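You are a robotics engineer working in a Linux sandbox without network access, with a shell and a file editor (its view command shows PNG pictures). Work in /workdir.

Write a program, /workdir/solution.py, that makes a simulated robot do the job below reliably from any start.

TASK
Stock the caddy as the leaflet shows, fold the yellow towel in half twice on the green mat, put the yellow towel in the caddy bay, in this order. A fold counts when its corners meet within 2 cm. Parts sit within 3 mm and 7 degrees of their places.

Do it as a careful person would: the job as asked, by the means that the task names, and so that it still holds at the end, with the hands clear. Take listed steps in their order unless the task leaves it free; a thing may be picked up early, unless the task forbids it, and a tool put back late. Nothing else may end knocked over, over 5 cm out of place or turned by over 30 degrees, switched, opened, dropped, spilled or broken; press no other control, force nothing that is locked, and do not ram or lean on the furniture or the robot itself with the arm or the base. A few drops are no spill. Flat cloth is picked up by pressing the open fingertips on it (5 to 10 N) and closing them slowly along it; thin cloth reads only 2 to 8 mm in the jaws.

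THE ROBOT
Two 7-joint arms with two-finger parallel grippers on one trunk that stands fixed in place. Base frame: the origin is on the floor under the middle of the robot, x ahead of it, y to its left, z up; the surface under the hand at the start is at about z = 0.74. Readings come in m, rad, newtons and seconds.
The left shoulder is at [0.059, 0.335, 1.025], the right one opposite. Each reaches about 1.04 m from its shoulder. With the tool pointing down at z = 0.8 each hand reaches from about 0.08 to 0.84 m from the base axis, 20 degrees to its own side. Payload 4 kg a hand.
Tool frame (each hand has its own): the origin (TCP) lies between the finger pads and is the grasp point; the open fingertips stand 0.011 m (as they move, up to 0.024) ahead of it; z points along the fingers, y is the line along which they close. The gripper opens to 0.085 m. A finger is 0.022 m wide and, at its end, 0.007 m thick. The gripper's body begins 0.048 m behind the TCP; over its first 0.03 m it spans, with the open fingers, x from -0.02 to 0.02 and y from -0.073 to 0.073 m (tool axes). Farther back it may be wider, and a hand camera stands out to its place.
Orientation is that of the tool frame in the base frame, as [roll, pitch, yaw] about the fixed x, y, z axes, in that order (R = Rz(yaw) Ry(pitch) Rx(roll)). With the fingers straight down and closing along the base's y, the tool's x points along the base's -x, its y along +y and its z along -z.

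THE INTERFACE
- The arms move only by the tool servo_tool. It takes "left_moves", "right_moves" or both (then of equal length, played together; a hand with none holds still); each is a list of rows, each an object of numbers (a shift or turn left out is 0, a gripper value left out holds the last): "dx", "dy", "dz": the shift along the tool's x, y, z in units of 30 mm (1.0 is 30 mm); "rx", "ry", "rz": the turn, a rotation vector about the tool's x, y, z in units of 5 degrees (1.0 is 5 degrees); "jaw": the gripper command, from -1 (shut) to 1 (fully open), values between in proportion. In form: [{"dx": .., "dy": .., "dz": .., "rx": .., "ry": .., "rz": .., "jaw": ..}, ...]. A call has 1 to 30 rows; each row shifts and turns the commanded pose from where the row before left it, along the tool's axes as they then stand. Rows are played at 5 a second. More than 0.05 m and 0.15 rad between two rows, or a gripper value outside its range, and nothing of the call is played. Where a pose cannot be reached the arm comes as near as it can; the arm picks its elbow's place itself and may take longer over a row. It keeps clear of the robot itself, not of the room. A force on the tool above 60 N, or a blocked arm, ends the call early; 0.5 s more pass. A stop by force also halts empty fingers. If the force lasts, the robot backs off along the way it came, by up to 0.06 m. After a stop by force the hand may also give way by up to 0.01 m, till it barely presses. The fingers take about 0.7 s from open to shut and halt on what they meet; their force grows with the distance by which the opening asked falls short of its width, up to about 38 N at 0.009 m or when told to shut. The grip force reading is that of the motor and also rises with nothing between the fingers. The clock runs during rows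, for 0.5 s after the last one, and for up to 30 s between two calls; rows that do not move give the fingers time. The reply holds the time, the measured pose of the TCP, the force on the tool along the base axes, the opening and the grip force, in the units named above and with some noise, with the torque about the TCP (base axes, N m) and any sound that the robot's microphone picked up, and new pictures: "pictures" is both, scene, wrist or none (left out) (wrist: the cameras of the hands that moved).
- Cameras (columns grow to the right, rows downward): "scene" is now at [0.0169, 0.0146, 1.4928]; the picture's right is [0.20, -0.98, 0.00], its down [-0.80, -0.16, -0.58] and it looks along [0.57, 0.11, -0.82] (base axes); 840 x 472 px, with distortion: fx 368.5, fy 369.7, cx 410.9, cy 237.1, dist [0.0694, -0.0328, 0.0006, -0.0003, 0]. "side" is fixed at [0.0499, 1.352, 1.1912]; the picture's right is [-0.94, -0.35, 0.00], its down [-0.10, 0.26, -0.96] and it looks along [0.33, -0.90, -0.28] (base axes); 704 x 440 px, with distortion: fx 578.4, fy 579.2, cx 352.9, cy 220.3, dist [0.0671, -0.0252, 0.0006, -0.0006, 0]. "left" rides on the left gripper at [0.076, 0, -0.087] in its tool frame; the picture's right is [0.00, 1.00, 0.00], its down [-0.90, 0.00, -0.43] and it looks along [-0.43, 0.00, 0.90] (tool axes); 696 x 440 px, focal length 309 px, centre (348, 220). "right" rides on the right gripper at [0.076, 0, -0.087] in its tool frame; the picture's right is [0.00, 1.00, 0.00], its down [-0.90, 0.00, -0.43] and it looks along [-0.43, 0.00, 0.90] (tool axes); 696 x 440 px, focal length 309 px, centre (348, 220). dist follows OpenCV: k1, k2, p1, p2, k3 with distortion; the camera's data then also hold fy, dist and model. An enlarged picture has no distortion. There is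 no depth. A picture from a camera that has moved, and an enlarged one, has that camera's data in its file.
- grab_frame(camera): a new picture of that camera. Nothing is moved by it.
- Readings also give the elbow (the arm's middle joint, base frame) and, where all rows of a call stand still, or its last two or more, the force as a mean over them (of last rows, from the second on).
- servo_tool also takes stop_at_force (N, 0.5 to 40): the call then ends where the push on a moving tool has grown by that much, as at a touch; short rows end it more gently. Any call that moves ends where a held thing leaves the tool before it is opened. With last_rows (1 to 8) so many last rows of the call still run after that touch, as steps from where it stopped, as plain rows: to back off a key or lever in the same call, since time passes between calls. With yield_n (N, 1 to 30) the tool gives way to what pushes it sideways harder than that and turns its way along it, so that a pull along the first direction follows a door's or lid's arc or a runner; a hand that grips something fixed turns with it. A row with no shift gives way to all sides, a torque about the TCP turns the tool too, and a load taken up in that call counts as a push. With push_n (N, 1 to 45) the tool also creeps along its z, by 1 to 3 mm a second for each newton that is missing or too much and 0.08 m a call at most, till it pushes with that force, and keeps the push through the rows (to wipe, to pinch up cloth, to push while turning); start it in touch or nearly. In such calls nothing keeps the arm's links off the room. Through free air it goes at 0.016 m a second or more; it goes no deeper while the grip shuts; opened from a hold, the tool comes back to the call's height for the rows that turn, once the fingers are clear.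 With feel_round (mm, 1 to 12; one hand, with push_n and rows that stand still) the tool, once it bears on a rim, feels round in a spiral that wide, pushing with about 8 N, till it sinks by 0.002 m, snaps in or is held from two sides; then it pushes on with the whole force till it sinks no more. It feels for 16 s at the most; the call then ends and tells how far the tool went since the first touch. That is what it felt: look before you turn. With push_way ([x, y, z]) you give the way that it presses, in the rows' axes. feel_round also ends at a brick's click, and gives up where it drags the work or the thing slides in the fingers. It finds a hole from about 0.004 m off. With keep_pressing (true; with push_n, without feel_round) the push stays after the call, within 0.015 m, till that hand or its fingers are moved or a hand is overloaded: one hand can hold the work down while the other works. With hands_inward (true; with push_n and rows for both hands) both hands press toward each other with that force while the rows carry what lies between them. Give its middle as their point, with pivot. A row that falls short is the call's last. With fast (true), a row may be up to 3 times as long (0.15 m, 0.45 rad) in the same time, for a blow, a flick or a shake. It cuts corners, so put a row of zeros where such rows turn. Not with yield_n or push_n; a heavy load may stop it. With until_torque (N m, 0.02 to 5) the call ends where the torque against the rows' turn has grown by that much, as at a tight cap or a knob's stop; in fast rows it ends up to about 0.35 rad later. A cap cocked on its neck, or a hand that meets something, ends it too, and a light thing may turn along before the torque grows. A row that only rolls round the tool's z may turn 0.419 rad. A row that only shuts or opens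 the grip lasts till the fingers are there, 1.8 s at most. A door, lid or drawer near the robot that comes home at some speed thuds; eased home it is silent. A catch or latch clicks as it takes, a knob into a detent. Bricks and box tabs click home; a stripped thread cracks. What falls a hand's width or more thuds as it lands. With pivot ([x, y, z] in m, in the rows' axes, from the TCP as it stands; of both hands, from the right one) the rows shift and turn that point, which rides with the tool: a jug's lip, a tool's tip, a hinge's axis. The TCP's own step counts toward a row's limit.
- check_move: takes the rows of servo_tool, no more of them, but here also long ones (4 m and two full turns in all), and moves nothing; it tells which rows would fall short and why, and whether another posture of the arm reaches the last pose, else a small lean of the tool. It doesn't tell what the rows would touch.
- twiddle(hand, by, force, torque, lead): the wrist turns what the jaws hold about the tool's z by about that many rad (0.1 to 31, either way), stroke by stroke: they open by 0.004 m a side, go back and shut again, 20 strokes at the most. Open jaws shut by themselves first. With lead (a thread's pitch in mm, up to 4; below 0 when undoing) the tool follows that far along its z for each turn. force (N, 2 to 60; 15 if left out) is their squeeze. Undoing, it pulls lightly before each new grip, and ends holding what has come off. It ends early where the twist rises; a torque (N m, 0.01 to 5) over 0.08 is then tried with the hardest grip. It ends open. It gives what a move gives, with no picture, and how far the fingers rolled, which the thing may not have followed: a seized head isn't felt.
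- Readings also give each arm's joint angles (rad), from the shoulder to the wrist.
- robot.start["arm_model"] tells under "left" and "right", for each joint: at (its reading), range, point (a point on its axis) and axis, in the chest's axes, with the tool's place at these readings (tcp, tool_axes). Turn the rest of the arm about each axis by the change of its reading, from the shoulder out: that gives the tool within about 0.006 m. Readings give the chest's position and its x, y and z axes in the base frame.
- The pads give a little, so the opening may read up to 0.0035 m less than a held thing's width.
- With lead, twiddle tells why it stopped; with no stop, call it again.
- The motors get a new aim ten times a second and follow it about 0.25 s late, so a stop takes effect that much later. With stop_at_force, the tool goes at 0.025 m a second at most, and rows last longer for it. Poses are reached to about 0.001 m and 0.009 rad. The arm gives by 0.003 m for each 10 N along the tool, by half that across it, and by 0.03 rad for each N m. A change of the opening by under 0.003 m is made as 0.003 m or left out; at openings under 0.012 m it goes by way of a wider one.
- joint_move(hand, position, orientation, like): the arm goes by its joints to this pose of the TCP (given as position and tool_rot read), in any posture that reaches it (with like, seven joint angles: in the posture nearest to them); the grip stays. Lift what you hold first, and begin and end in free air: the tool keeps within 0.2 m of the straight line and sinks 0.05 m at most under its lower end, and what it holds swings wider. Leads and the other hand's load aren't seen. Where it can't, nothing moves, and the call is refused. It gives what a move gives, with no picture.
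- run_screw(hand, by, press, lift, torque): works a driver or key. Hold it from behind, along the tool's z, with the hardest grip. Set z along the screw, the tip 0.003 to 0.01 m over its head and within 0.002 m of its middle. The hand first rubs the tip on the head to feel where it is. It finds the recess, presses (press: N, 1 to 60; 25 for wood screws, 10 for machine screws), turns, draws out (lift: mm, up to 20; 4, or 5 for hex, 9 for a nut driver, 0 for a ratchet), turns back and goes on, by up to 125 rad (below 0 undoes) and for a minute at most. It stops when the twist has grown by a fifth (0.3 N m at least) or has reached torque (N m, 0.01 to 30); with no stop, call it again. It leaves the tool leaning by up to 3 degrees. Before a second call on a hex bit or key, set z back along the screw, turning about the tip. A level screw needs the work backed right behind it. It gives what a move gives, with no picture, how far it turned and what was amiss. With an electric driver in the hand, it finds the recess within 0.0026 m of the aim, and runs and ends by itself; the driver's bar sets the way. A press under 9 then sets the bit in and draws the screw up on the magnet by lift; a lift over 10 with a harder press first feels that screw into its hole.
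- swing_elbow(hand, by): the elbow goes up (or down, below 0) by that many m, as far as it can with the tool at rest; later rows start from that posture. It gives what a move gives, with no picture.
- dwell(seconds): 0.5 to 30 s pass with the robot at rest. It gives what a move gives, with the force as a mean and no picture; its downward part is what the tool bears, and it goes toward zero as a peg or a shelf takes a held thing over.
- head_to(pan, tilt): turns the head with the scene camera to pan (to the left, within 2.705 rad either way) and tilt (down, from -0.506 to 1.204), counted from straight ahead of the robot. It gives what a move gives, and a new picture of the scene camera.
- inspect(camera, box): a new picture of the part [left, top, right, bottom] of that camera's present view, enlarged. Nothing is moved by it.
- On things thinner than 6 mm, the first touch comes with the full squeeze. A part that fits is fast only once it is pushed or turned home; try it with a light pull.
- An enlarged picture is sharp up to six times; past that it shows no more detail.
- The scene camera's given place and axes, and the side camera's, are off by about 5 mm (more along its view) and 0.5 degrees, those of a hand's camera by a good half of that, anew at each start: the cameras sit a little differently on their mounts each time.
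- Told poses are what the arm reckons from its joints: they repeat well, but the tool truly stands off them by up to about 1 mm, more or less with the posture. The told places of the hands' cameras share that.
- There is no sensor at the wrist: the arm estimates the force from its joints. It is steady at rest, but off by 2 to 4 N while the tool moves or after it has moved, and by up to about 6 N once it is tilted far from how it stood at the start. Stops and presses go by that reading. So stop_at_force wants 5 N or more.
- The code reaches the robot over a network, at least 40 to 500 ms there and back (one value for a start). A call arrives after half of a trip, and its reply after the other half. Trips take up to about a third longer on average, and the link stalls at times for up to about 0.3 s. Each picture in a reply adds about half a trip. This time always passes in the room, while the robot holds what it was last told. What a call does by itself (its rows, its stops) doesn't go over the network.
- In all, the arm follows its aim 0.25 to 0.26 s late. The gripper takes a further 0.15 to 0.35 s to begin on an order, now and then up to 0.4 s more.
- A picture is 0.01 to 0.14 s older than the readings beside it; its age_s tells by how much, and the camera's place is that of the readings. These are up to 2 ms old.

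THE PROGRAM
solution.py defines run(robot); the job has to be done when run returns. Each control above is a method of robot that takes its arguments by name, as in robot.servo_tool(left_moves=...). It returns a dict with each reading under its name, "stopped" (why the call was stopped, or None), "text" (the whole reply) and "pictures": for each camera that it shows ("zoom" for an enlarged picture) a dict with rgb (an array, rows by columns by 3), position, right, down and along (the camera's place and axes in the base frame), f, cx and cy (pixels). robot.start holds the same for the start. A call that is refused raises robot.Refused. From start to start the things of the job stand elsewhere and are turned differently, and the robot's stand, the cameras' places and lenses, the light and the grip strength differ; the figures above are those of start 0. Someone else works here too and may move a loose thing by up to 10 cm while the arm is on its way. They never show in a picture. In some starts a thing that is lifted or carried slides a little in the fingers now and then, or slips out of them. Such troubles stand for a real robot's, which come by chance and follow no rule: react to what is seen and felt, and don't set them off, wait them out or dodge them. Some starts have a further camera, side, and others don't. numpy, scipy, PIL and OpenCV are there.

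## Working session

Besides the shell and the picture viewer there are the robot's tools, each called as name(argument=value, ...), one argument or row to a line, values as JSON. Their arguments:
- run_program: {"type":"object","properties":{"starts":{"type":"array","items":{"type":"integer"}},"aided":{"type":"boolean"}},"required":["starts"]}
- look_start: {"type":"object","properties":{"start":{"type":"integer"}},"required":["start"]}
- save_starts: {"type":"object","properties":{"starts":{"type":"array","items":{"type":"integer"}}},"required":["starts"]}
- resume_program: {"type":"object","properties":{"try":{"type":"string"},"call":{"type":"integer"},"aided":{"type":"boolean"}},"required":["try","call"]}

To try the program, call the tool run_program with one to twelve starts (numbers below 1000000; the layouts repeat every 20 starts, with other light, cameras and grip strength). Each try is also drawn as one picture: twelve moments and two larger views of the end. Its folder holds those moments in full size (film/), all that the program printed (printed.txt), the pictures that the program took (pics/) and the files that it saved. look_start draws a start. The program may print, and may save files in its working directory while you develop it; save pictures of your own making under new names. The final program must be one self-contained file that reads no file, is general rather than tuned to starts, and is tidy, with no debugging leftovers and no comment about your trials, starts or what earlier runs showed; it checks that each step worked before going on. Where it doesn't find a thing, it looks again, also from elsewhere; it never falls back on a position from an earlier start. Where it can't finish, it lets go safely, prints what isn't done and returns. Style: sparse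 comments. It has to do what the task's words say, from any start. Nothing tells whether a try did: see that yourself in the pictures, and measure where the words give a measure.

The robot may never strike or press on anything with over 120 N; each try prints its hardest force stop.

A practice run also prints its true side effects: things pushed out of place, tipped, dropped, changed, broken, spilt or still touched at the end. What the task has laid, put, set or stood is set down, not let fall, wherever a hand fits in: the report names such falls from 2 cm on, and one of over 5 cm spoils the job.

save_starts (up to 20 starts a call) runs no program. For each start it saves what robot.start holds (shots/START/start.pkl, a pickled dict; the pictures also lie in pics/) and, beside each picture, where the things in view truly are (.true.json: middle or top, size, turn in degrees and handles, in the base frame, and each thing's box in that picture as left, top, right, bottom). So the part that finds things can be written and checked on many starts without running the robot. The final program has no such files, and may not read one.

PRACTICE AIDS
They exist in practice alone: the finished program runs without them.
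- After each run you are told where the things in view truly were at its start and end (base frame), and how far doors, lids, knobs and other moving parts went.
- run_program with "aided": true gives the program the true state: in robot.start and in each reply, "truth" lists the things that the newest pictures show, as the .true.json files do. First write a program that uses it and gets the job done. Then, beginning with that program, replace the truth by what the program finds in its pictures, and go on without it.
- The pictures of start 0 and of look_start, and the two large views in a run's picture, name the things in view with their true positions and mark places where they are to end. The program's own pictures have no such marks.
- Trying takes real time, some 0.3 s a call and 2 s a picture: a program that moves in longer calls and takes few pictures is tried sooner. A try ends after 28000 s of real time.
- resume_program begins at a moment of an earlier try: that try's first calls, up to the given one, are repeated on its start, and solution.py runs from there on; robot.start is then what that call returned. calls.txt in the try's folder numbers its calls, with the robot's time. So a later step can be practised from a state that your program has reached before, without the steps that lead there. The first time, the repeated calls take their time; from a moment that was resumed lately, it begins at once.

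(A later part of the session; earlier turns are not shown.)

```bash
cd /workdir; cat src/base.py src/see.py src/cloth.py
```

```text
import copy
import functools
import itertools

import cv2
import numpy as np
from scipy import ndimage
from scipy.optimize import least_squares
from scipy.spatial.transform import Rotation as Rot

HANDS = ("left", "right")
DOWN = np.diag([-1.0, 1.0, -1.0])
MAX_OPEN = 0.085
UP = np.array([0.0, 0.0, 1.0])
SHOULDER = {"left": np.array([0.059, 0.335, 1.025]), "right": np.array([0.059, -0.335, 1.025])}
ROLL_SIGN = {"left": -1, "right": 1}
UPPER_ARM, FOREARM, WRIST_TO_TCP = 0.421, 0.314, 0.31


def unit(v):
    v = np.asarray(v, float)
    return v / (np.linalg.norm(v) + 1e-12)


def norm(v):
    return float(np.linalg.norm(v))


def wrap(a):
    return (a + np.pi) % (2 * np.pi) - np.pi


def heading(a):
    return np.array([np.cos(a), np.sin(a)])


def bearing(v):
    return float(np.arctan2(v[1], v[0]))


def at(xy, z):
    return np.array([xy[0], xy[1], z], float)


def turn(axis, angle):
    return Rot.from_rotvec(unit(axis) * angle).as_matrix()


def down(yaw, lean=(0.0, 0.0)):
    """Fingers down, leaning toward the level vector lean by its length; at yaw 0 the camera is on the robot's side."""
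    return Rot.from_rotvec([lean[1], -lean[0], 0.0]).as_matrix() @ turn(UP, yaw) @ DOWN


def yaw_lean(R):
    lean = unit(R[:2, 2]) * np.arccos(np.clip(-R[2, 2], -1, 1))
    upright = Rot.from_rotvec([lean[1], -lean[0], 0.0]).as_matrix().T @ R
    return float(np.arctan2(-upright[0, 1], upright[1, 1])), lean


def outward(hand, p):
    return bearing(np.asarray(p)[:2] - SHOULDER[hand][:2])


def elbow_and_wrist(hand, p, R):
    wrist = p - WRIST_TO_TCP * R[:, 2]
    v = wrist - SHOULDER[hand]
    d = norm(v)
    slope = np.arcsin(v[2] / d) + np.arccos(np.clip((d * d + UPPER_ARM ** 2 - FOREARM ** 2) / (2 * d * UPPER_ARM), -1, 1))
    return SHOULDER[hand] + UPPER_ARM * at(unit(v[:2]) * np.cos(slope), np.sin(slope)), wrist


def in_reach(hand, p, R, margin=0.03):
    elbow, wrist = elbow_and_wrist(hand, p, R)
    return 0.27 < norm(wrist - SHOULDER[hand]) < UPPER_ARM + FOREARM - margin and unit(wrist - elbow) @ R[:, 2] > np.cos(1.9)


def arm_balls(hand, p, R):
    elbow, wrist = elbow_and_wrist(hand, p, R)
    return np.c_[np.r_[np.linspace(SHOULDER[hand], elbow, 6), np.linspace(elbow, wrist, 5)], np.linspace(0.1, 0.06, 11)]


def reaching(hand, p, yaw, lean=(0.0, 0.0)):
    """This orientation, leaning outward or inward by as much as it takes to reach p."""
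    for extra in sorted(np.arange(-1.2, 1.2, 0.04), key=abs):
        R = down(yaw, np.asarray(lean) + extra * heading(outward(hand, p)))
        if in_reach(hand, np.asarray(p, float), R):
            return R
    return down(yaw, lean)


def tip(w):
    """How far the fingertips stand ahead of the TCP at this opening."""
    return 0.011 + 0.055 * (np.sqrt(1 - ((w / 2 - 0.005) / 0.057) ** 2) - 0.753)


def hand_balls(p, R, w):
    """Fingers, gripper, cameras and wrist as rows of centre and radius; the fingers come first."""
    balls = [(0, s * (w / 2 + 0.004), z, 0.012) for z in (0.005, -0.012) for s in (-1, 1)]
    for s in (-1, 1):
        balls += [(0, s * (w / 2 + 0.008), -0.03, 0.017), (0, s * (w / 4 + 0.034), -0.06, 0.02), (0.055, s * 0.028, -0.152, 0.025)]
    balls += [(0, 0, -0.09, 0.04), (0, 0, -0.13, 0.042), (0, 0, -0.18, 0.042), (0, 0, -0.24, 0.055), (0, 0, -0.31, 0.07)]
    balls = np.array(balls + [(0.076, 0, -0.1, 0.02)])
    return np.c_[p + balls[:, :3] @ R.T, balls[:, 3]]


def gap_to_posts(balls, posts):
    """The least distance to upright cylinders given as rows of x, y, radius, top."""
    if not len(posts):
        return 1.0
    posts = np.asarray(posts, float)
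    aside = np.linalg.norm(balls[:, None, :2] - posts[:, :2], axis=-1) - posts[:, 2]
    above = balls[:, None, 2] - posts[:, 3]
    return float((np.hypot(np.maximum(aside, 0), np.maximum(above, 0)) - balls[:, None, 3]).min())


def gap_between(a, b):
    return float((np.linalg.norm(a[:, None, :3] - b[:, :3], axis=-1) - a[:, None, 3] - b[:, 3]).min())


def roll(hand, p, yaw):
    """The last joint's turn from its natural place; its stops lie near half a turn either way."""
    return wrap(yaw - outward(hand, p) - np.pi)


def unwound(hand, p, R):
    """A pose as position, yaw and lean, with the yaw counted so that the last joint never has to pass its stop."""
    yaw, lean = yaw_lean(R)
    return np.r_[p, outward(hand, p) + (yaw - outward(hand, p)) % (2 * np.pi), lean]


def eye_pose(hand, target, yaw, distance, ahead=0.03):
    """A pose within reach from which the hand's camera has the target in view."""
    for lean in sorted(np.arange(-0.8, 1.2, 0.04), key=abs):
        R = down(yaw, lean * heading(outward(hand, target)))
        p = target - R @ [ahead, 0, distance]
        if in_reach(hand, p, R):
            break
    return p, R


class View:
    """A picture with its camera."""

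    def __init__(self, pic):
        self.rgb = np.ascontiguousarray(pic["rgb"])
        self.pos = np.array(pic["position"], float)
        u, _, vt = np.linalg.svd(np.array([pic["right"], pic["down"], pic["along"]], float).T)
        self.R = u @ vt
        self.K = np.array([[pic["f"], 0, pic["cx"]], [0, pic.get("fy", pic["f"]), pic["cy"]], [0, 0, 1]], float)
        self.dist = np.array(pic.get("dist", np.zeros(5)), float)

    def corrected(self, error):
        view = copy.copy(self)
        view.pos, view.R = self.pos + self.R @ error[:3], self.R @ Rot.from_rotvec(error[3:]).as_matrix()
        return view

    def project(self, points):
        c = (np.asarray(points, float) - self.pos) @ self.R
        z = np.maximum(c[..., 2], 1e-3)
        x, y = c[..., 0] / z, c[..., 1] / z
        if self.dist.any():
            k1, k2, p1, p2, k3 = self.dist
            r2 = x * x + y * y
            q = np.minimum(r2, 2.5)
            s = 1 + q * (k1 + q * (k2 + q * k3))
            x, y = x * s + 2 * p1 * x * y + p2 * (r2 + 2 * x * x), y * s + p1 * (r2 + 2 * y * y) + 2 * p2 * x * y
        return np.stack([self.K[0, 0] * x + self.K[0, 2], self.K[1, 1] * y + self.K[1, 2]], -1)

    def rays(self, pixels):
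        px = np.asarray(pixels, float)
        n = cv2.undistortPoints(px.reshape(-1, 1, 2), self.K, self.dist).reshape(-1, 2)
        d = np.c_[n, np.ones(len(n))] @ self.R.T
        return (d / np.linalg.norm(d, axis=1, keepdims=True)).reshape(px.shape[:-1] + (3,))

    def on_level(self, pixels, z):
        d = self.rays(pixels)
        return self.pos + d * ((z - self.pos[2]) / d[..., 2:3])

    def sample(self, points, image=None):
        px = self.project(points).astype(np.float32)
        return cv2.remap(self.rgb if image is None else image, px[..., 0], px[..., 1], cv2.INTER_LINEAR)


class Body:
    """The robot with its last readings."""

    def __init__(self, robot):
        self.robot = robot
        self.state = {}
        self.note(robot.start)
        self.jaw = {h: 2 * min(self.width(h), MAX_OPEN) / MAX_OPEN - 1 for h in HANDS}

    def note(self, reply):
        self.state.update(reply)
        return reply

    def pos(self, hand):
        return np.array(self.state[hand + "_position"], float)

    def rot(self, hand):
        return Rot.from_euler("xyz", self.state[hand + "_tool_rot"]).as_matrix()

    def width(self, hand):
        return self.state[hand + "_gripper_width"]

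    def force(self, hand):
        return np.array(self.state[hand + "_force"], float)

    def joints(self, hand):
        return np.array(self.state[hand + "_joint angles"], float)

    def leaning(self, hand, p):
        """The pose at p with the hand turned as it is, as far as that is in reach."""
        return p, reaching(hand, p, *yaw_lean(self.rot(hand)))

    def rows(self, paths, speed=0.2, spin=0.7):
        """Rows through each hand's waypoints (position, orientation, opening); None keeps a value."""
        now = {}
        for h in paths:
            yaw, lean = yaw_lean(self.rot(h))
            by_joint = np.pi + ROLL_SIGN[h] * self.joints(h)[6] + outward(h, self.pos(h))
            now[h] = np.r_[self.pos(h), by_joint + wrap(yaw - by_joint), lean, self.jaw[h]]
        out = {h: [] for h in paths}
        for points in zip(*paths.values()):
            goal, n = {}, 1.0
            for h, point in zip(paths, points):
                p, R, w = (tuple(point) + (None, None))[:3]
                g = goal[h] = now[h].copy()
                if p is not None:
                    g[:3] = p
                if R is not None:
                    g[:6] = unwound(h, g[:3], R)
                if w is not None:
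                    g[6] = np.clip(2 * w / MAX_OPEN - 1, -1, 1)
                d = g - now[h]
                n = max(n, 5 * norm(d[:3]) / speed, 5 * (abs(d[3]) + norm(d[4:6])) / spin)
            for h in paths:
                line = np.linspace(now[h], goal[h], int(np.ceil(n - 1e-6)) + 1)
                for a, b in zip(line, line[1:]):
                    Ra, Rb = down(a[3], a[4:6]), down(b[3], b[4:6])
                    step = np.r_[Ra.T @ (b - a)[:3] / 0.03, Rot.from_matrix(Ra.T @ Rb).as_rotvec(degrees=True) / 5, b[6]]
                    out[h].append(dict(zip(("dx", "dy", "dz", "rx", "ry", "rz", "jaw"), map(float, step))))
            now = goal
        return out

    def play(self, rows, pictures=None, **options):
        n = len(next(iter(rows.values())))
        for i in range(0, n, 30):
            call = {h + "_moves": r[i:i + 30] for h, r in rows.items()}
            if pictures and i + 30 >= n:
                call["pictures"] = pictures
            reply = self.note(self.robot.servo_tool(**call, **options))
            for h, r in rows.items():
                self.jaw[h] = r[i:i + 30][-1]["jaw"]
            if reply["stopped"]:
                break
        return reply

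    def go(self, paths, speed=0.2, spin=0.7, **options):
        return self.play(self.rows(paths, speed, spin), **options)

    def move(self, hand, p=None, R=None, w=None, **options):
        return self.go({hand: [(p, R, w)]}, **options)


class Plan:
    """A level grid of points round a centre; rows run along x and columns along y."""

    def __init__(self, centre, half, step, z):
        self.n = 2 * int(half / step) + 1
        self.step, self.z = step, z
        self.origin = np.asarray(centre[:2], float) - step * (self.n // 2)
        i, j = np.mgrid[:self.n, :self.n]
        self.points = np.dstack([self.origin[0] + step * i, self.origin[1] + step * j, np.full(i.shape, z)])

    def xy(self, cols_rows):
        return self.origin + self.step * np.asarray(cols_rows, float)[..., ::-1]

    def cell(self, xy):
        return ((np.asarray(xy, float)[..., :2] - self.origin) / self.step)[..., ::-1]

    def fill(self, polygon):
        mask = np.zeros((self.n, self.n), np.uint8)
        cv2.fillPoly(mask, [np.round(16 * self.cell(polygon)).astype(np.int32)], 1, shift=4)
        return mask > 0


def disc(r):
    return cv2.getStructuringElement(cv2.MORPH_ELLIPSE, (2 * r + 1, 2 * r + 1))


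def opened(mask, r):
    return cv2.morphologyEx(mask.astype(np.uint8), cv2.MORPH_OPEN, disc(r)) > 0


def closed(mask, r):
    return cv2.morphologyEx(mask.astype(np.uint8), cv2.MORPH_CLOSE, disc(r)) > 0


def grown(mask, r):
    return (cv2.dilate if r > 0 else cv2.erode)(mask.astype(np.uint8), disc(abs(r))) > 0


def largest(mask):
    labels, n = ndimage.label(mask)
    return labels == 1 + np.argmax(np.bincount(labels.ravel())[1:]) if n else mask


def outline(mask):
    contours = cv2.findContours(mask.astype(np.uint8), cv2.RETR_EXTERNAL, cv2.CHAIN_APPROX_NONE)[0]
    return max(contours, key=len)[:, 0].astype(float)


def chroma(rgb, blur=1.0):
    """Log ratios red over green and green over blue, and the brightness."""
    f = cv2.GaussianBlur(rgb.astype(np.float32), (0, 0), blur) + 4
    return np.log(f[..., 0] / f[..., 1]), np.log(f[..., 1] / f[..., 2]), f.mean(-1)


MAT_HALF = np.array([0.22, 0.21])
SIDES = np.array([0.298, 0.326])
AREA = 0.295 * 0.32


def left_of(v):
    return np.array([-v[1], v[0]])


def find_mat(view):
    """The middle of the green mat, and how well it matches."""
    plan = Plan((0.55, 0.2), 0.55, 0.004, MAT)
    rg, _, light = chroma(view.sample(plan.points), 0.6)
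    green = np.clip((0.1 - rg) / 0.08, 0, 1) * (light > 15)
    offset = np.abs(Plan((0, 0), 0.26, plan.step, 0).points[..., :2]) - MAT_HALF
    inner, outer = ((offset.max(-1) // 0.03 == k).astype(np.float32) for k in (-1, 0))
    score = cv2.filter2D(green, -1, inner / inner.sum() - outer / outer.sum(), borderType=cv2.BORDER_CONSTANT)
    return plan.points.reshape(-1, 3)[score.argmax(), :2], float(score.max())


def mat_colour(view, mat, like=None):
    """The mat's colour in this picture; like is its colour in a picture that showed all of it."""
    rg, gb, light = chroma(view.sample(Plan(mat, 0.19, 0.004, MAT).points), 0.5)
    seen = np.stack([rg, gb], -1)[light > 15]
    green = seen[seen[:, 0] < np.percentile(seen[:, 0], 10) + 0.06] if like is None else seen[(np.abs(seen - like) < (0.13, 0.25)).all(1)]
    return np.median(green, 0) if like is None or len(green) > 100 else like


def yellow(view, plan, mat, green):
    rgb = view.sample(plan.points)
    rg, gb, _ = chroma(rgb)
    rg, gb = rg - green[0], gb - green[1]
    on_mat = (np.abs(plan.points[..., :2] - mat) < MAT_HALF - 0.015).all(-1)
    mask = (gb > 0.42) & (rg > 0.12) & (rg < 0.65) | on_mat & (rg > 0.18) & (gb > 0.15)
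    # The towel's shadow has its hue too, but little of its glow.
    glow = cv2.GaussianBlur(rgb[..., 0].astype(np.float32) - rgb[..., 2], (0, 0), 1.0)
    mask &= glow > 0.25 * np.median(glow[mask]) if mask.any() else False
    return ndimage.binary_fill_holes(largest(closed(opened(mask, 2), 2)))


def seams(rgb):
    """How strongly a thin line or a sharp step shows at each pixel."""
    light = np.log(rgb[..., :2].astype(np.float32).mean(-1) + 8)
    grid, best = np.mgrid[-14:15, -14:15].T, 0
    for angle in np.arange(16) * np.pi / 16:
        u, v = grid @ heading(angle) / 7, grid @ left_of(heading(angle)) / 1.4
        bell = np.exp(-(u * u + v * v) / 2)
        line, step = (cv2.filter2D(light, -1, k / np.abs(k).sum()) for k in (bell * (v * v - np.average(v * v, weights=bell)), bell * v))
        best = np.maximum(best, np.hypot(1.3 * line, 0.7 * step))
    return best


def top_layer(view, cloth):
    """The largest part of the cloth that no edge of a layer crosses."""
    strength = view.sample(cloth.plan.points, seams(view.rgb))
    strength /= np.median(strength[cloth.depth > min(0.004, cloth.depth.max() / 2)])
    labels, _ = ndimage.label(strength > 2)
    free = cloth.mask & ~np.isin(labels, labels[strength > 3.5])
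    return Cloth(grown(largest(grown(free, -10)), 15), cloth.plan)


class Cloth:
    """The outline of a mask on a level plan, anticlockwise in steps of 2 mm."""

    def __init__(self, mask, plan):
        self.mask, self.plan = mask, plan
        self.area = self.mask.sum() * plan.step ** 2
        self.found = self.area > 0.0006
        if not self.found:
            return
        self.depth = ndimage.distance_transform_edt(self.mask) * plan.step
        rim = ndimage.gaussian_filter1d(plan.xy(outline(self.mask)), 1.5, axis=0, mode="wrap")
        if np.sum(rim[:, 0] * np.roll(rim[:, 1], -1) - rim[:, 1] * np.roll(rim[:, 0], -1)) < 0:
            rim = rim[::-1]
        run = np.r_[0, np.cumsum(np.linalg.norm(np.diff(rim, axis=0), axis=1))]
        self.rim = np.c_[tuple(np.interp(np.arange(0, run[-1], 0.002), run, c) for c in rim.T)]
        self.centre = plan.points[self.mask][:, :2].mean(0)

    def inside(self, xy):
        c = self.plan.cell(xy)
        return ndimage.map_coordinates(self.depth, [c[..., 1], c[..., 0]], order=1)

    def bend(self, k):
        """The left turn of the outline at each point, between chords of k points."""
        a, b = self.rim - np.roll(self.rim, k, 0), np.roll(self.rim, -k, 0) - self.rim
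        return np.arctan2(a[:, 0] * b[:, 1] - a[:, 1] * b[:, 0], (a * b).sum(1))

    def tips(self):
        """Points that stick out: index on the outline, and how much each is like a free corner."""
        near, mid, far = self.bend(6), self.bend(14), self.bend(30)
        both = near + mid
        peaks = np.flatnonzero((both == ndimage.maximum_filter1d(both, 21, mode="wrap")) & (both > 0.7))
        odd = ((near - 1.4) ** 2 + (mid - 1.5) ** 2 + (far - 1.55) ** 2) / 0.35 ** 2
        return [(i, float(np.exp(-odd[i] / 2))) for i in peaks]

    def inward(self, i):
        n = len(self.rim)
        return left_of(unit(self.rim[(i + 14) % n] - self.rim[i - 14]))

    def stray(self, i, j):
        """How far the outline from i on to j strays from a straight line."""
        part = np.roll(self.rim, -i, 0)[:(j - i) % len(self.rim) + 1]
        return float(np.abs((part - part[0]) @ left_of(unit(part[-1] - part[0]))).max())

    def farthest(self, way, near=None, reach=1.0):
        """The point of the outline that lies farthest this way, within reach of near; None if there is none."""
        rim = self.rim[np.linalg.norm(self.rim - (self.centre if near is None else near), axis=1) < reach] if self.found else []
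        return rim[np.argmax(rim @ way)] if len(rim) else None

    def edge_before(self, xy, inward):
        """Where a fingertip that slides inward through xy first meets the cloth."""
        along, aside = (self.rim - xy) @ inward, (self.rim - xy) @ left_of(inward)
        lane = (np.abs(aside) < 0.011) & (along > -0.04) & (along < 0.02)
        return xy + inward * (along[lane].min() if lane.any() else -0.008)

    def foothold(self, corner, closing, w):
        """The point nearest to the corner at which both fingertips rest on cloth."""
        grid = corner + np.mgrid[-0.07:0.07:0.002, -0.07:0.07:0.002].reshape(2, -1).T
        tips = np.array([s * (w / 2 + 0.003) * closing + t * left_of(closing) for s in (-1, 1) for t in (-0.007, 0.007)])
        lack = np.maximum(0.003 - self.inside(grid[:, None] + tips), 0).sum(1)
        return grid[np.argmin(np.linalg.norm(grid - corner, axis=1) + 12 * lack)]

    def legs(self, i):
        """Where the straight stretches of the outline on both sides of point i end."""
        n = len(self.rim)
        reach = [max(k for k in range(5, min(155, n // 2), 5) if k == 5 or self.stray(*(i, (i + s * k) % n)[::s]) < 0.007) for s in (1, -1)]
        return (i + reach[0]) % n, (i - reach[1]) % n

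    def quad(self):
        """The corners, anticlockwise, of the four straight lines along the middle parts of the outline's sides."""
        angle = np.radians(cv2.minAreaRect(self.rim.astype(np.float32))[2])
        ends = [np.argmax(self.rim @ heading(angle + np.pi / 4 + k * np.pi / 2)) for k in range(4)]
        lines = []
        for i, j in zip(np.roll(ends, 1), ends):
            n = max((j - i) % len(self.rim), 5)
            vx, vy, x, y = cv2.fitLine(np.roll(self.rim, -i, 0)[n // 8:n - n // 8].astype(np.float32), cv2.DIST_L1, 0, 1e-4, 1e-4).ravel()
            lines.append(np.cross((x, y, 1), (x + vx, y + vy, 1)))
        corners = np.cross(lines, np.roll(lines, -1, 0))
        return corners[:, :2] / (corners[:, 2:] + 1e-12)

    def flaws(self):
        """How far the outline stays short of each of these corners, and how far it strays from the lines at most."""
        quad = self.quad()
        stray = max(abs(cv2.pointPolygonTest(quad.astype(np.float32), tuple(map(float, p)), True)) for p in self.rim)
        return np.linalg.norm(self.rim - quad[:, None], axis=-1).min(1), stray

    def reach(self, xy, way, lanes):
        """How far the cloth reaches this way from xy, as the median over lanes given by their shifts from xy."""
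        found = []
        for shift in lanes:
            d = self.rim - xy - shift
            found += [(d @ way)[np.abs(d @ left_of(way)) < 0.002].max(initial=-1)]
        return float(np.median(found))

    def box(self):
        """The sides of the smallest rectangle round it, short one first."""
        return np.sort(cv2.minAreaRect(self.rim.astype(np.float32))[1])

    def frame(self, way):
        """The corners of the flat towel's rectangle that fits the outline best; where it could slide, it overhangs toward way."""
        base, half, best = np.radians(cv2.minAreaRect(self.rim.astype(np.float32))[2]), SIDES / 2 + 0.001, (-np.inf,)
        for angle in base + np.radians(np.add.outer((0, 90), np.arange(-10, 10.1, 0.5)).ravel()):
            axes = np.array([heading(angle), left_of(heading(angle))])
            q = self.rim @ axes.T
            low, high = np.percentile(q, (5, 95), axis=0)
            for share in itertools.product((0, 0.5, 1), repeat=2):
                middle = low + half + np.array(share) * (high - low - 2 * half)
                off = (np.abs(q - middle) - half).max(1)
                score = np.mean(np.exp(-(off / 0.004) ** 2) - 30 * np.maximum(off - 0.003, 0)) + 0.1 * np.tanh((middle @ axes - self.centre) @ way / 0.008)
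                if score > best[0]:
                    best = score, (middle + half * [(1, 1), (-1, 1), (-1, -1), (1, -1)]) @ axes
        return best[1]

    def lacks(self, way):
        """For each corner of that rectangle: how far the outline stays short of it, where, and in which direction."""
        nearest = [(corner, self.rim[np.linalg.norm(self.rim - corner, axis=1).argmin()]) for corner in self.frame(way)]
        return [(norm(corner - xy) * (self.inside(corner[None])[0] < 0.001), xy, unit(corner - xy)) for corner, xy in nearest]

    def lane(self, xy, out):
        """Where a stroke that runs out near xy crosses the outline, moved aside until it starts well within the cloth."""
        for shift in sorted(np.arange(-0.03, 0.031, 0.002), key=abs):
            start = xy + shift * left_of(out) - 0.04 * out
            if self.inside(start - np.outer((0, 0.02), out)).min() > 0.016:
                return start + out * self.reach(start, out, np.outer(np.linspace(-0.004, 0.004, 3), left_of(out)))
```

```bash
cd /workdir; cat src/caddy.py src/parts.py src/shop.py
```

```text
TABLE, MAT, FLOOR, BLOCK = 0.74, 0.742, 0.744, 0.770
BORE_TOP = BLOCK - 0.003
HOLES = np.array([[127.0, 82.3, 18.4], [127.0, 23.1, 18.4], [127.0, -38.0, 21.4], [127.0, -90.2, 6.9],
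                  [65.7, 78.4, 16.4], [65.7, 20.3, 13.8], [65.7, -32.0, 7.3], [65.7, -82.1, 7.3]]) / 1000
BAY, BLOCK_MIDDLE = np.array([-0.056, 0.0]), np.array([0.096, 0.0])
BAY_HALF, CADDY_HALF = np.array([0.098, 0.107]), np.array([0.158, 0.111])


def placed(pose, points):
    """Points of a frame with this x, y and turn."""
    return np.asarray(points, float) @ turn(UP, pose[2])[:2, :2].T + pose[:2]


def local(pose, xy):
    return (xy - pose[:2]) @ turn(UP, pose[2])[:2, :2]


def ring(n):
    return heading(np.arange(n) * 2 * np.pi / n).T


def caddy_guess(view):
    """The caddy's pose from its red bay and dark holes, and how well they match."""
    plan = Plan((0.55, -0.1), 0.5, 0.004, 0.76)
    rg, gb, light = chroma(view.sample(plan.points), 0.6)
    red = np.clip((rg - gb - 0.2) / 0.3, 0, 1) * (light > 15)
    model = Plan((0, 0), 0.22, plan.step, 0)
    best = (-1.0,)
    for angle in np.radians(np.arange(-40, 41, 4)):
        box = lambda x0, x1, y: model.fill(placed([0, 0, angle], [(x0, -y), (x1, -y), (x1, y), (x0, y)])).astype(np.float32)
        bay, rest = box(-0.152, 0.03, 0.105), box(-0.18, 0.15, 0.135) - box(-0.158, 0.04, 0.111)
        score = cv2.filter2D(red, -1, bay / bay.sum() - rest / rest.sum(), borderType=cv2.BORDER_CONSTANT)
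        best = max(best, (float(score.max()), *plan.points.reshape(-1, 3)[score.argmax(), :2], angle))
    return np.array(best[1:]), best[0]


def bore(view, light, centre, radius, reach=0.003):
    """The middle of the dark bore near this place, and the share of its rim that was seen."""
    dirs, steps = ring(48), np.arange(-reach - 0.001, reach + 0.00101, 0.0002)
    xy = centre + dirs[:, None] * (radius + steps)[:, None]
    rise = ndimage.gaussian_filter1d(view.sample(np.dstack([xy, np.full(xy.shape[:2], BORE_TOP)]), light), 2.5, order=1)[:, 5:-5]
    edge, strength = steps[5:-5][rise.argmax(1)], rise.max(1)
    weight = clear = np.clip(strength / 0.012, 0, 1) ** 2
    design = np.c_[dirs, np.ones(len(dirs))]
    for scale in (0.002, 0.001, 0.0006, 0.0005):
        fit = np.linalg.solve(design.T * weight @ design + np.diag([0.01, 0.01, 1.0]), design.T * weight @ edge)
        weight = clear / (1 + ((edge - design @ fit) / scale) ** 4)
    return centre + fit[:2], float(weight.mean())


def find_holes(view, pose, empty, reach=0.015, sway=0.0):
    """The middles of those empty holes that show clearly, by their numbers."""
    light = np.log(view.rgb[..., :2].astype(np.float32).mean(-1) + 8)
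    plan = Plan(placed(pose, BLOCK_MIDDLE), 0.13 + reach, 0.001, BORE_TOP)
    level = cv2.GaussianBlur(view.sample(plan.points, light), (0, 0), 1.2)
    slopes = [np.tanh(s / 0.04) for s in np.gradient(level)]
    model, dirs, best = Plan((0, 0), 0.125, plan.step, 0), ring(60), (-1e9,)
    for angle in pose[2] + np.arange(-sway, sway + 0.001, 0.025):
        kernels = np.zeros((2, model.n, model.n), np.float32)
        for x, y, r in HOLES[empty]:
            cols, rows = np.round(model.cell(placed([0, 0, angle], (x, y) - BLOCK_MIDDLE) + r * dirs)).astype(int).T
            kernels[:, rows, cols] = dirs.T
        score = sum(cv2.filter2D(s, -1, k) for s, k in zip(slopes, kernels))[130:-130, 130:-130]
        best = max(best, (float(score.max()), *plan.points[130:-130, 130:-130].reshape(-1, 3)[score.argmax(), :2], angle))
    found = {}
    for i in empty:
        centre = placed(np.array(best[1:]), HOLES[i, :2] - BLOCK_MIDDLE)
        for span in (0.004, 0.002):
            centre, seen = bore(view, light, centre, HOLES[i, 2], span)
        if seen > 0.6:
            found[i] = centre
    return found


def fitted(pose, found):
    """The caddy's pose through the holes that were found; with few of them it keeps its turn."""
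    holes, seen = HOLES[list(found), :2], np.array(list(found.values()))
    misfit = lambda q: np.r_[(placed(q, holes) - seen).ravel(), 0.012 * (q[2] - pose[2])]
    return least_squares(misfit, pose, loss="soft_l1", f_scale=0.001).x


def mount_error(views, pose):
    """How a hand's camera really sits, as a shift and a turn in its own axes, from several views of the holes."""
    seen = []
    for view in views:
        found = find_holes(view, pose, range(len(HOLES)), 0.025, 0.08)
        if len(found) >= 4:
            seen.append((view, list(found), view.project([at(xy, BORE_TOP) for xy in found.values()])))
    if len(seen) < 3:
        return None

    def misfit(q):
        parts = [(v.corrected(q[:6]).project(np.c_[placed(q[6:], HOLES[i, :2]), np.full(len(i), BORE_TOP)]) - px).ravel() for v, i, px in seen]
        return np.concatenate(parts + [1.5 * q[:6] / [0.002, 0.002, 0.004, 0.003, 0.003, 0.003]])

    q = least_squares(misfit, np.r_[np.zeros(6), pose], x_scale=0.001, loss="soft_l1", f_scale=1.5).x
    return q[:6], q[6:]


# Colours as log(R/G), log(G/B) and log brightness, each less that of the table's wood, and the spread of the brightness.
BLACK, WHITE, CHROME, STEEL = (-0.14, -0.33, -0.75, 0.35), (-0.19, -0.35, 0.25, 0.3), (0.04, -0.08, -0.45, 0.35), (-0.12, -0.28, 0.1, 0.6)
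BLUE, NAVY, YELLOW, RED = (-0.62, -0.9, -0.5, 0.4), (-0.15, -0.55, -0.6, 0.4), (0.02, 1.05, -0.05, 0.4), (0.7, 0.25, -0.75, 0.4)
GREEN, LABEL, HOLLOW = (-0.8, 0.15, -0.42, 0.4), (-0.25, -0.08, -0.2, 0.4), (0.0, -0.1, -1.4, 0.35)


class Kind:
    """A round part: the height of its foot and of the grip, and its profile from the foot up as height, radius (mm) and colour."""

    def __init__(self, name, foot, grip, *profile):
        self.name, self.foot, self.grip = name, foot, grip
        self.z, self.r = (np.array([p[k] for p in profile]) / 1000 for k in (0, 1))
        self.colours = [p[2] for p in profile[1:]]
        self.height, self.radius = self.z.max(), self.r.max()
        self.held = 2 * self.radius_at(grip - 0.003)
        self.freed = max(self.held, 2 * self.r[self.z > grip].max()) + 0.01

    def radius_at(self, z):
        return np.interp(z, self.z, self.r, left=0, right=0)

    def shows(self, points, slope):
        """Which of its points are not hidden by the part itself, seen from x at this slope."""
        s = np.arange(0.001, 0.14, 0.002)
        ray = points[:, None] + s[:, None] * [np.cos(slope), 0, np.sin(slope)]
        return (np.hypot(ray[..., 0], ray[..., 1]) > self.radius_at(ray[..., 2]) - 0.0003).all(1)

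    @functools.cache
    def looks(self, slope):
        """Points of the skin with their colours, and of the edges with their normals, as seen from x at this slope."""
        skin, edges = [], []
        for z0, z1, r0, r1, colour in zip(self.z, self.z[1:], self.r, self.r[1:], self.colours):
            if colour:
                for d in ring(8):
                    facing = unit([d[0] * (z1 - z0), d[1] * (z1 - z0), r0 - r1]) @ [np.cos(slope), 0, np.sin(slope)]
                    skin.append((*d * (r0 + r1) / 2, (z0 + z1) / 2, *colour, facing - 0.15))
            edges += [(0, s * self.radius_at(z), z, 0, s, 0) for z in np.arange(z0 + 0.003, z1, 0.006 / max(np.cos(slope), 0.1)) for s in (-1, 1)]
            edges += [(*d * r0, z0, *d, 0) for d in ring(6 + 2 * int(r0 / 0.0025))]
        skin, edges = np.array(skin), np.array(edges)
        return skin[self.shows(skin[:, :3], slope) & (skin[:, 7] > 0)], edges[self.shows(edges[:, :3], slope)]


OIL = Kind("oil bottle", TABLE, 0.062, (0, 18), (22, 18, NAVY), (63, 18, NAVY), (70, 18, BLUE), (85, 10, BLUE), (85, 12.7, None), (98, 12.7, BLACK), (98, 0, BLACK))
STABILIZER = Kind("stabilizer bottle", TABLE, 0.072, (0, 21), (25, 21, YELLOW), (75, 21, None), (81, 21, YELLOW), (98, 10, YELLOW), (98, 12.7, None),
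                  (112, 12.5, BLACK), (112, 0, BLACK))
JAR = Kind("grease jar", TABLE, 0.056, (0, 16), (16, 16, STEEL), (46, 16, LABEL), (46, 17, None), (57.5, 16.7, GREEN), (58, 0, GREEN))
SOCKET = Kind("plug socket", TABLE, 0.058, (0, 13.5), (59, 13.5, CHROME), (63, 11.3, None), (63, 4.7, STEEL), (63, 1.5, HOLLOW), (63, 0, HOLLOW))
GAUGE = Kind("tire gauge", FLOOR, 0.086, (25, 6), (60, 6, RED), (97, 6, RED), (110, 8, CHROME), (117, 9, CHROME), (127, 5, None), (127, 0, STEEL))
PLUG = Kind("spark plug", FLOOR, 0.072, (28, 11), (40, 11, None), (46, 7, None), (62, 6, WHITE), (77, 6, WHITE), (78, 3, WHITE), (86, 3, None), (86, 0, STEEL))
LEAFLET = (OIL, OIL, STABILIZER, GAUGE, JAR, SOCKET, PLUG, PLUG)


class PartsView:
    """A hand camera's picture, made ready for matching the parts' looks."""

    def __init__(self, view, wood_at, opening=MAX_OPEN):
        self.view = view
        rg, gb, light = chroma(view.rgb, 0.7)
        colour = np.dstack([rg, gb, np.log(light)])
        rows, cols = np.indices(light.shape)
        self.free = ((rows < 255) | (rows < 390) & (np.abs(cols - 348) < 1200 * opening)).astype(np.float32)
        table = Plan(wood_at, 0.16, 0.005, TABLE).points
        wood = view.sample(table, colour)[view.sample(table, self.free) > 0.9]
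        wood = wood[(np.abs(wood[:, :2] - (0.33, 0.42)) < 0.2).all(1)]
        colour -= np.median(wood, 0) if len(wood) > 50 else (0.33, 0.42, 4.8)
        colour[..., :2] *= np.clip((colour[..., 2:] + 1.8) / 0.7, 0, 1)
        self.image = np.dstack([np.maximum(colour, -1.4), self.free])

    def match(self, kind, xy, slack):
        """For a part standing at each xy: how well its colours and its edges show, and how much of it is in view."""
        toward = self.view.pos[:2] - xy
        far = np.linalg.norm(toward, axis=1)
        slopes = np.round(np.arctan2(self.view.pos[2] - kind.foot - 0.8 * kind.height, far), 1)
        u = (toward + 1e-9) / (far[:, None] + 1e-9)
        out = np.zeros((3, len(xy)))
        for slope in np.unique(slopes[slopes > 0.3]):
            i = np.flatnonzero(slopes == slope)

            def sample(p):
                level = xy[i, None] + u[i, None] * p[:, :1] + u[i, None, ::-1] * [-1, 1] * p[:, 1:2]
                return self.view.sample(np.dstack([level, np.tile(kind.foot + p[:, 2], (len(i), 1))]), self.image)

            skin, edges = kind.looks(slope)
            seen = sample(skin)
            unlike = (((seen[..., :2] - skin[:, 3:5]) / 0.2) ** 2).sum(-1) + ((seen[..., 2] - skin[:, 5]) / skin[:, 6]) ** 2
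            inner, outer = (sample(edges[:, :3] + s * slack * edges[:, 3:]) for s in (-1, 1))
            step = np.tanh(np.linalg.norm((inner - outer)[..., :3], axis=-1) / 0.35) * (inner[..., 3] * outer[..., 3] > 0.99)
            weight = seen[..., 3] * skin[:, 7] / skin[:, 7].sum()
            out[:, i] = (weight * np.minimum(unlike, 10)).sum(1), step.mean(1), weight.sum(1)
        return out


def likeness(views, kind, xy, slack):
    unlike, edges, seen = sum(v.match(kind, xy, slack) for v in views)
    return np.exp(-(unlike + 2) / (seen + 0.2) / 2) * edges / (seen + 0.2)


def pinpoint(views, kind, xy):
    """Where the part near xy stands exactly, and how well it matches."""
    for half, step, slack in ((0.005, 0.001, 0.0015), (0.0015, 0.00025, 0.0008)):
        grid = Plan(xy, half, step, 0).points[..., :2]
        flat = grid.reshape(-1, 2)
        score = sum(v.match(kind, flat, slack)[1] for v in views) if step < 0.001 else likeness(views, kind, flat, slack)
        xy = flat[ndimage.gaussian_filter(score.reshape(grid.shape[:2]), 0.8, mode="nearest").argmax()]
    return xy, float(likeness(views, kind, xy[None], 0.0015)[0])


def find_parts(views, kinds, centre, caddy):
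    """The likeliest places of these parts outside the caddy, as pairs of kind and place."""
    plan = Plan(centre, 0.3, 0.0025, 0)
    xy = plan.points.reshape(-1, 3)[:, :2]
    keep = (np.abs(local(caddy, xy)) > CADDY_HALF + 0.005).any(1) & (np.abs(xy[:, 1] - centre[1]) < 0.2)
    peaks = []
    for kind in set(kinds):
        score = np.zeros((plan.n, plan.n))
        score.flat[keep] = likeness(views, kind, xy[keep], 0.002)
        peaks += [(score.flat[i], kind, xy[i]) for i in np.flatnonzero((score == ndimage.maximum_filter(score, 15)) & (score > 0.08))]
    found = []
    for _, kind, xy in sorted(peaks, key=lambda p: -p[0]):
        if sum(k is kind for k, _ in found) < kinds.count(kind) and all(norm(xy - q) > kind.radius + k.radius - 0.003 for k, q in found):
            found.append((kind, pinpoint(views, kind, xy)[0]))
    return found


class Unfinished(Exception):
    pass


class Bench(Body):
    """The robot at the table: where things stand, and moves that keep clear of them."""

    def __init__(self, robot):
        super().__init__(robot)
        self.mount = {h: np.zeros(6) for h in HANDS}
        self.caddy = None
        self.loose, self.stocked = [], []

    def look(self, hand):
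        return View(self.note(self.robot.grab_frame(camera=hand))["pictures"][hand]).corrected(self.mount[hand])

    def hole(self, i):
        return placed(self.caddy, HOLES[i, :2])

    def posts(self):
        """What stands on the table, as upright cylinders; the strip behind the caddy is left to the leaflet."""
        parts = self.loose + [(LEAFLET[i], self.hole(i)) for i in self.stocked]
        walls = np.r_[np.linspace((-1, 1), (1, 1), 24), np.linspace((-1, -1), (1, -1), 24), np.linspace((-1, -1), (-1, 1), 18)] * (CADDY_HALF - 0.008)
        return np.array([(*xy, kind.radius, FLOOR + kind.height) for kind, xy in parts] + [(*xy, 0.008, 0.774) for xy in placed(self.caddy, walls)] +
                        [(*placed(self.caddy, (0.27 + 0.27 * (z - TABLE), y)), 0.02, z) for y in np.arange(-0.3, 0.2, 0.02) for z in (0.8, 0.9, 1.005)])

    def route(self, hand, p, R, w, load=None):
        """Waypoints up, across and down to a pose, as low as the things on the table allow; load is the radius and the drop of a held part."""
        posts, ends = self.posts(), ((self.pos(hand), self.rot(hand)), (p, R))
        for z in np.arange(min(q[2] for q, _ in ends), 1.2, 0.015):
            tops = [(q, S) if z <= q[2] else (at(q, z), reaching(hand, at(q, z), *yaw_lean(S))) for q, S in ends]
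            line = np.linspace(*(unwound(hand, *top) for top in tops), 24)[1:-1]
            balls = np.concatenate([hand_balls(q[:3], down(q[3], q[4:]), max(w, self.width(hand))) for q in line])
            if gap_to_posts(balls, posts) > 0.015 and (not load or gap_to_posts(np.c_[line[:, :2], line[:, 2] - load[1], np.zeros(len(line))], posts + [0, 0, load[0] + 0.01, 0]) > 0.015):
                break
        return [tops[0], (*tops[1], None if load else w), (p, R)]

    def fly(self, hand, p, R, w, speed=0.24):
        self.go({hand: self.route(hand, p, R, w)}, speed)
        return norm(self.pos(hand) - p) < 0.004

    def park(self, hand):
        p = at(self.caddy[:2] + (-0.05, 0.42), 1.05) if hand == "left" else np.array([0.42, self.caddy[1] - 0.25, 1.05])
        self.fly(hand, p, reaching(hand, p, outward(hand, p) + np.pi), MAX_OPEN)

    def scene_views(self):
        """Pictures of the table from the head, turned more and more ways."""
        yield View(self.note(self.robot.grab_frame(camera="scene"))["pictures"]["scene"])
        aside = {h: at((0.35, 1.5 * SHOULDER[h][1]), 1.12) for h in HANDS}
        self.go({h: [self.leaning(h, at(self.pos(h), 1.12)), (p, reaching(h, p, outward(h, p) + np.pi))] for h, p in aside.items()})
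        for pan in (0.0, -0.5, 0.5):
            yield View(self.note(self.robot.head_to(pan=pan, tilt=0.95))["pictures"]["scene"])

    def find_caddy(self):
        for view in self.scene_views():
            self.caddy, match = caddy_guess(view)
            if match > 0.7:
                return
        raise Unfinished("the caddy was not found")

    def calibrate(self, hand):
        """Looks at the caddy's empty holes from several sides, which places both the caddy and the hand's camera."""
        self.park(HANDS[hand == "left"])
        for attempt in range(3):
            block, views = at(placed(self.caddy, BLOCK_MIDDLE), BLOCK), []
            for yaw, distance in ((-1.5, 0.13), (0, 0.2), (1.5, 0.13), (-0.7, 0.16), (0.7, 0.16))[:3 + 2 * attempt]:
                self.fly(hand, *eye_pose(hand, block, outward(hand, block) + np.pi + yaw, distance), MAX_OPEN)
                views.append(self.look(hand))
            fit = mount_error(views, self.caddy)
            if fit:
                self.mount[hand], self.caddy = fit
                return
            self.park(hand)
            self.find_caddy()
        raise Unfinished("the caddy's holes were not found")


class Stocker(Bench):
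    """Moves the parts into the caddy with the right hand."""

    def parts_view(self):
        return PartsView(self.look("right"), placed(self.caddy, (0.04, -0.23)), self.width("right"))

    def survey_parts(self):
        wanted = [kind for i, kind in enumerate(LEAFLET) if i not in self.stocked]
        views = []
        for y in (-0.235, -0.17, -0.3):
            for x in (0.16, 0.02, -0.13):
                self.fly("right", *eye_pose("right", at(placed(self.caddy, (x, y)), 0.8), np.pi / 2, 0.31, 0.0), MAX_OPEN)
                views.append(self.parts_view())
            self.loose = find_parts(views, wanted, placed(self.caddy, (0.03, -0.21)), self.caddy)
            if len(self.loose) == len(wanted):
                break
        plugs = [xy for kind, xy in self.loose if kind is PLUG]
        if len(plugs) == 2:
            self.rack_turn = bearing(plugs[0] - plugs[1])

    def plan_grip(self, i, xy):
        """The hand's orientation at the part and at its hole, such that both are in reach and clear of the other things."""
        kind, posts = LEAFLET[i], self.posts()

        def ways(p, w, lean, yaws):
            for yaw in yaws:
                R = down(yaw, -lean * heading(yaw))
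                if abs(roll("right", p, yaw)) < 2.5 and in_reach("right", p, R, 0.02) and in_reach("right", p + 0.06 * UP, R, 0.01):
                    gap = min(gap_to_posts(hand_balls(p - s * R[:, 2], R, w), posts[(posts[:, 3] > 0.78)]) for s in (0, 0.03, 0.06))
                    yield 0.05 * abs(roll("right", p, yaw)) + 100 * max(0, 0.015 - gap), yaw, R

        # The leaflet shows the plugs' flats along the caddy's sides.
        twist = self.caddy[2] - self.rack_turn if kind is PLUG else 0.0
        yaws, options = np.radians(np.arange(0, 360, 10)), []
        for lean in (0, 0.1, -0.1, 0.2, -0.2, 0.3, -0.3, 0.4, -0.4, 0.5, 0.6):
            if options and min(o[0] for o in options) < abs(lean):
                break
            takes = ways(at(xy, kind.foot + kind.grip), kind.freed + 0.008, lean, yaws)
            puts = list(ways(at(self.hole(i), FLOOR + kind.grip), kind.freed, lean, yaws + twist))
            options += [(a[0] + b[0] + abs(lean) + 0.02 * abs(a[1] - b[1]), a[2], b[2]) for a in takes for b in puts
                        if kind is not PLUG or abs(wrap(6 * (b[1] - a[1] - twist))) < 0.1]
        if not options:
            raise Unfinished("the " + kind.name + " is out of reach")
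        return min(options, key=lambda o: o[0])[1:]

    def holds_part(self, kind):
        return abs(self.width("right") - kind.held) < 0.004

    def back_off(self, kind):
        p, R = self.pos("right"), self.rot("right")
        self.move("right", w=kind.freed)
        self.move("right", p - max(0.065, kind.height - kind.grip + 0.045) * R[:, 2], speed=0.1)

    def take(self, kind, xy, R):
        above = at(xy, kind.foot + kind.height)
        self.fly("right", *eye_pose("right", above, yaw_lean(R)[0], 0.09, 0.07), 0.07)
        views = [self.parts_view()]
        xy, match = pinpoint(views, kind, xy)
        log("   top", kind.name, mm(xy), "%.2f" % match)
        w = kind.freed + 0.008
        self.fly("right", at(xy, kind.foot + kind.grip) - 0.075 * R[:, 2], R, max(w, 0.05), speed=0.15)
        views.append(self.parts_view())
        xy, match = pinpoint(views, kind, xy)
        last = likeness(views[1:], kind, xy[None], 0.0015)[0]
        log("   near", (1000 * xy).round(1), "%.2f %.2f" % (match, last))
        if match < 0.07 or last < 0.03:
            return False
        p = at(xy, kind.foot + kind.grip)
        self.go({"right": [(p - 0.06 * R[:, 2], R, w), (None,), (p,)]}, speed=0.1)
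        if norm(self.pos("right") - p) < 0.003:
            self.move("right", w=0.0)
        log("   shut", self.width("right"), self.force("right"), mm(self.pos("right") - p))
        if not self.holds_part(kind):
            self.back_off(kind)
            return False
        self.move("right", p + 0.035 * UP, speed=0.08)
        return self.holds_part(kind)

    def sight_hole(self, i):
        """Updates the caddy's pose from the holes that the right hand's camera sees; False if they aren't there."""
        empty = [j for j in range(len(HOLES)) if j not in self.stocked]
        found = find_holes(self.look("right"), self.caddy, empty, 0.008)
        log("   holes", {j: (1000 * (xy - self.hole(j))).round(1).tolist() for j, xy in found.items()})
        if found:
            self.caddy = fitted(self.caddy, found)
        return bool(found)

    def put(self, i, R):
        kind = LEAFLET[i]
        self.go({"right": self.route("right", at(self.hole(i), BLOCK + 0.018 + kind.grip), R, kind.held, (kind.radius, kind.grip))}, speed=0.15)
        if not self.holds_part(kind):
            return False
        self.sight_hole(i)
        seated = lambda: self.pos("right")[2] - kind.grip < FLOOR + 0.013
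        for _ in range(3):
            self.move("right", at(self.hole(i), BLOCK + 0.014 + kind.grip), R, speed=0.05)
            self.move("right", at(self.hole(i), FLOOR - 0.002 + kind.grip), speed=0.025, stop_at_force=7)
            log("   in", mm(self.pos("right") - at(self.hole(i), FLOOR + kind.grip)), self.force("right"), self.width("right"))
            if not self.holds_part(kind):
                return False
            if not seated():
                self.play({"right": [{"jaw": -1}] * 3}, push_n=8, feel_round=5, push_way=(R.T @ -UP).tolist())
                log("   felt", mm(self.pos("right") - at(self.hole(i), FLOOR + kind.grip)))
            if seated():
                self.back_off(kind)
                return True
            self.move("right", self.pos("right") + 0.015 * UP, speed=0.05)
            self.sight_hole(i)
        raise Unfinished("the " + kind.name + " would not go into its hole")

    def stands_in_hole(self, i):
        """Looks whether the part is in its hole, and takes the caddy's place from it."""
        kind = copy.copy(LEAFLET[i])
        kind.foot = FLOOR
        view = self.parts_view()
        xy, match = pinpoint([view], kind, self.hole(i))
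        log("   stands", (1000 * (xy - self.hole(i))).round(1), "%.2f" % match)
        return match > 0.03

    def stock_part(self, i):
        kind = LEAFLET[i]
        for _ in range(5):
            places = [j for j, (k, _) in enumerate(self.loose) if k is kind]
            if places:
                xy = self.loose.pop(places[0])[1]
                take, put = self.plan_grip(i, xy)
                self.loose.append((kind, xy))
                log("==", i, kind.name, self.state["clock"], [np.degrees([yaw_lean(R)[0], norm(yaw_lean(R)[1])]).round().tolist() for R in (take, put)])
                taken = self.take(kind, xy, take)
                if taken:
                    self.loose.pop()
                if taken and self.put(i, put) and self.stands_in_hole(i):
                    self.stocked.append(i)
                    return
            self.survey_parts()
        raise Unfinished("the " + kind.name + " is not in the caddy")

    def stock(self):
        self.rack_turn = np.pi / 2
        self.survey_parts()
        log("loose", [(k.name[:4], mm(xy)) for k, xy in self.loose])
        for i in range(len(LEAFLET)):
            self.stock_part(i)
```

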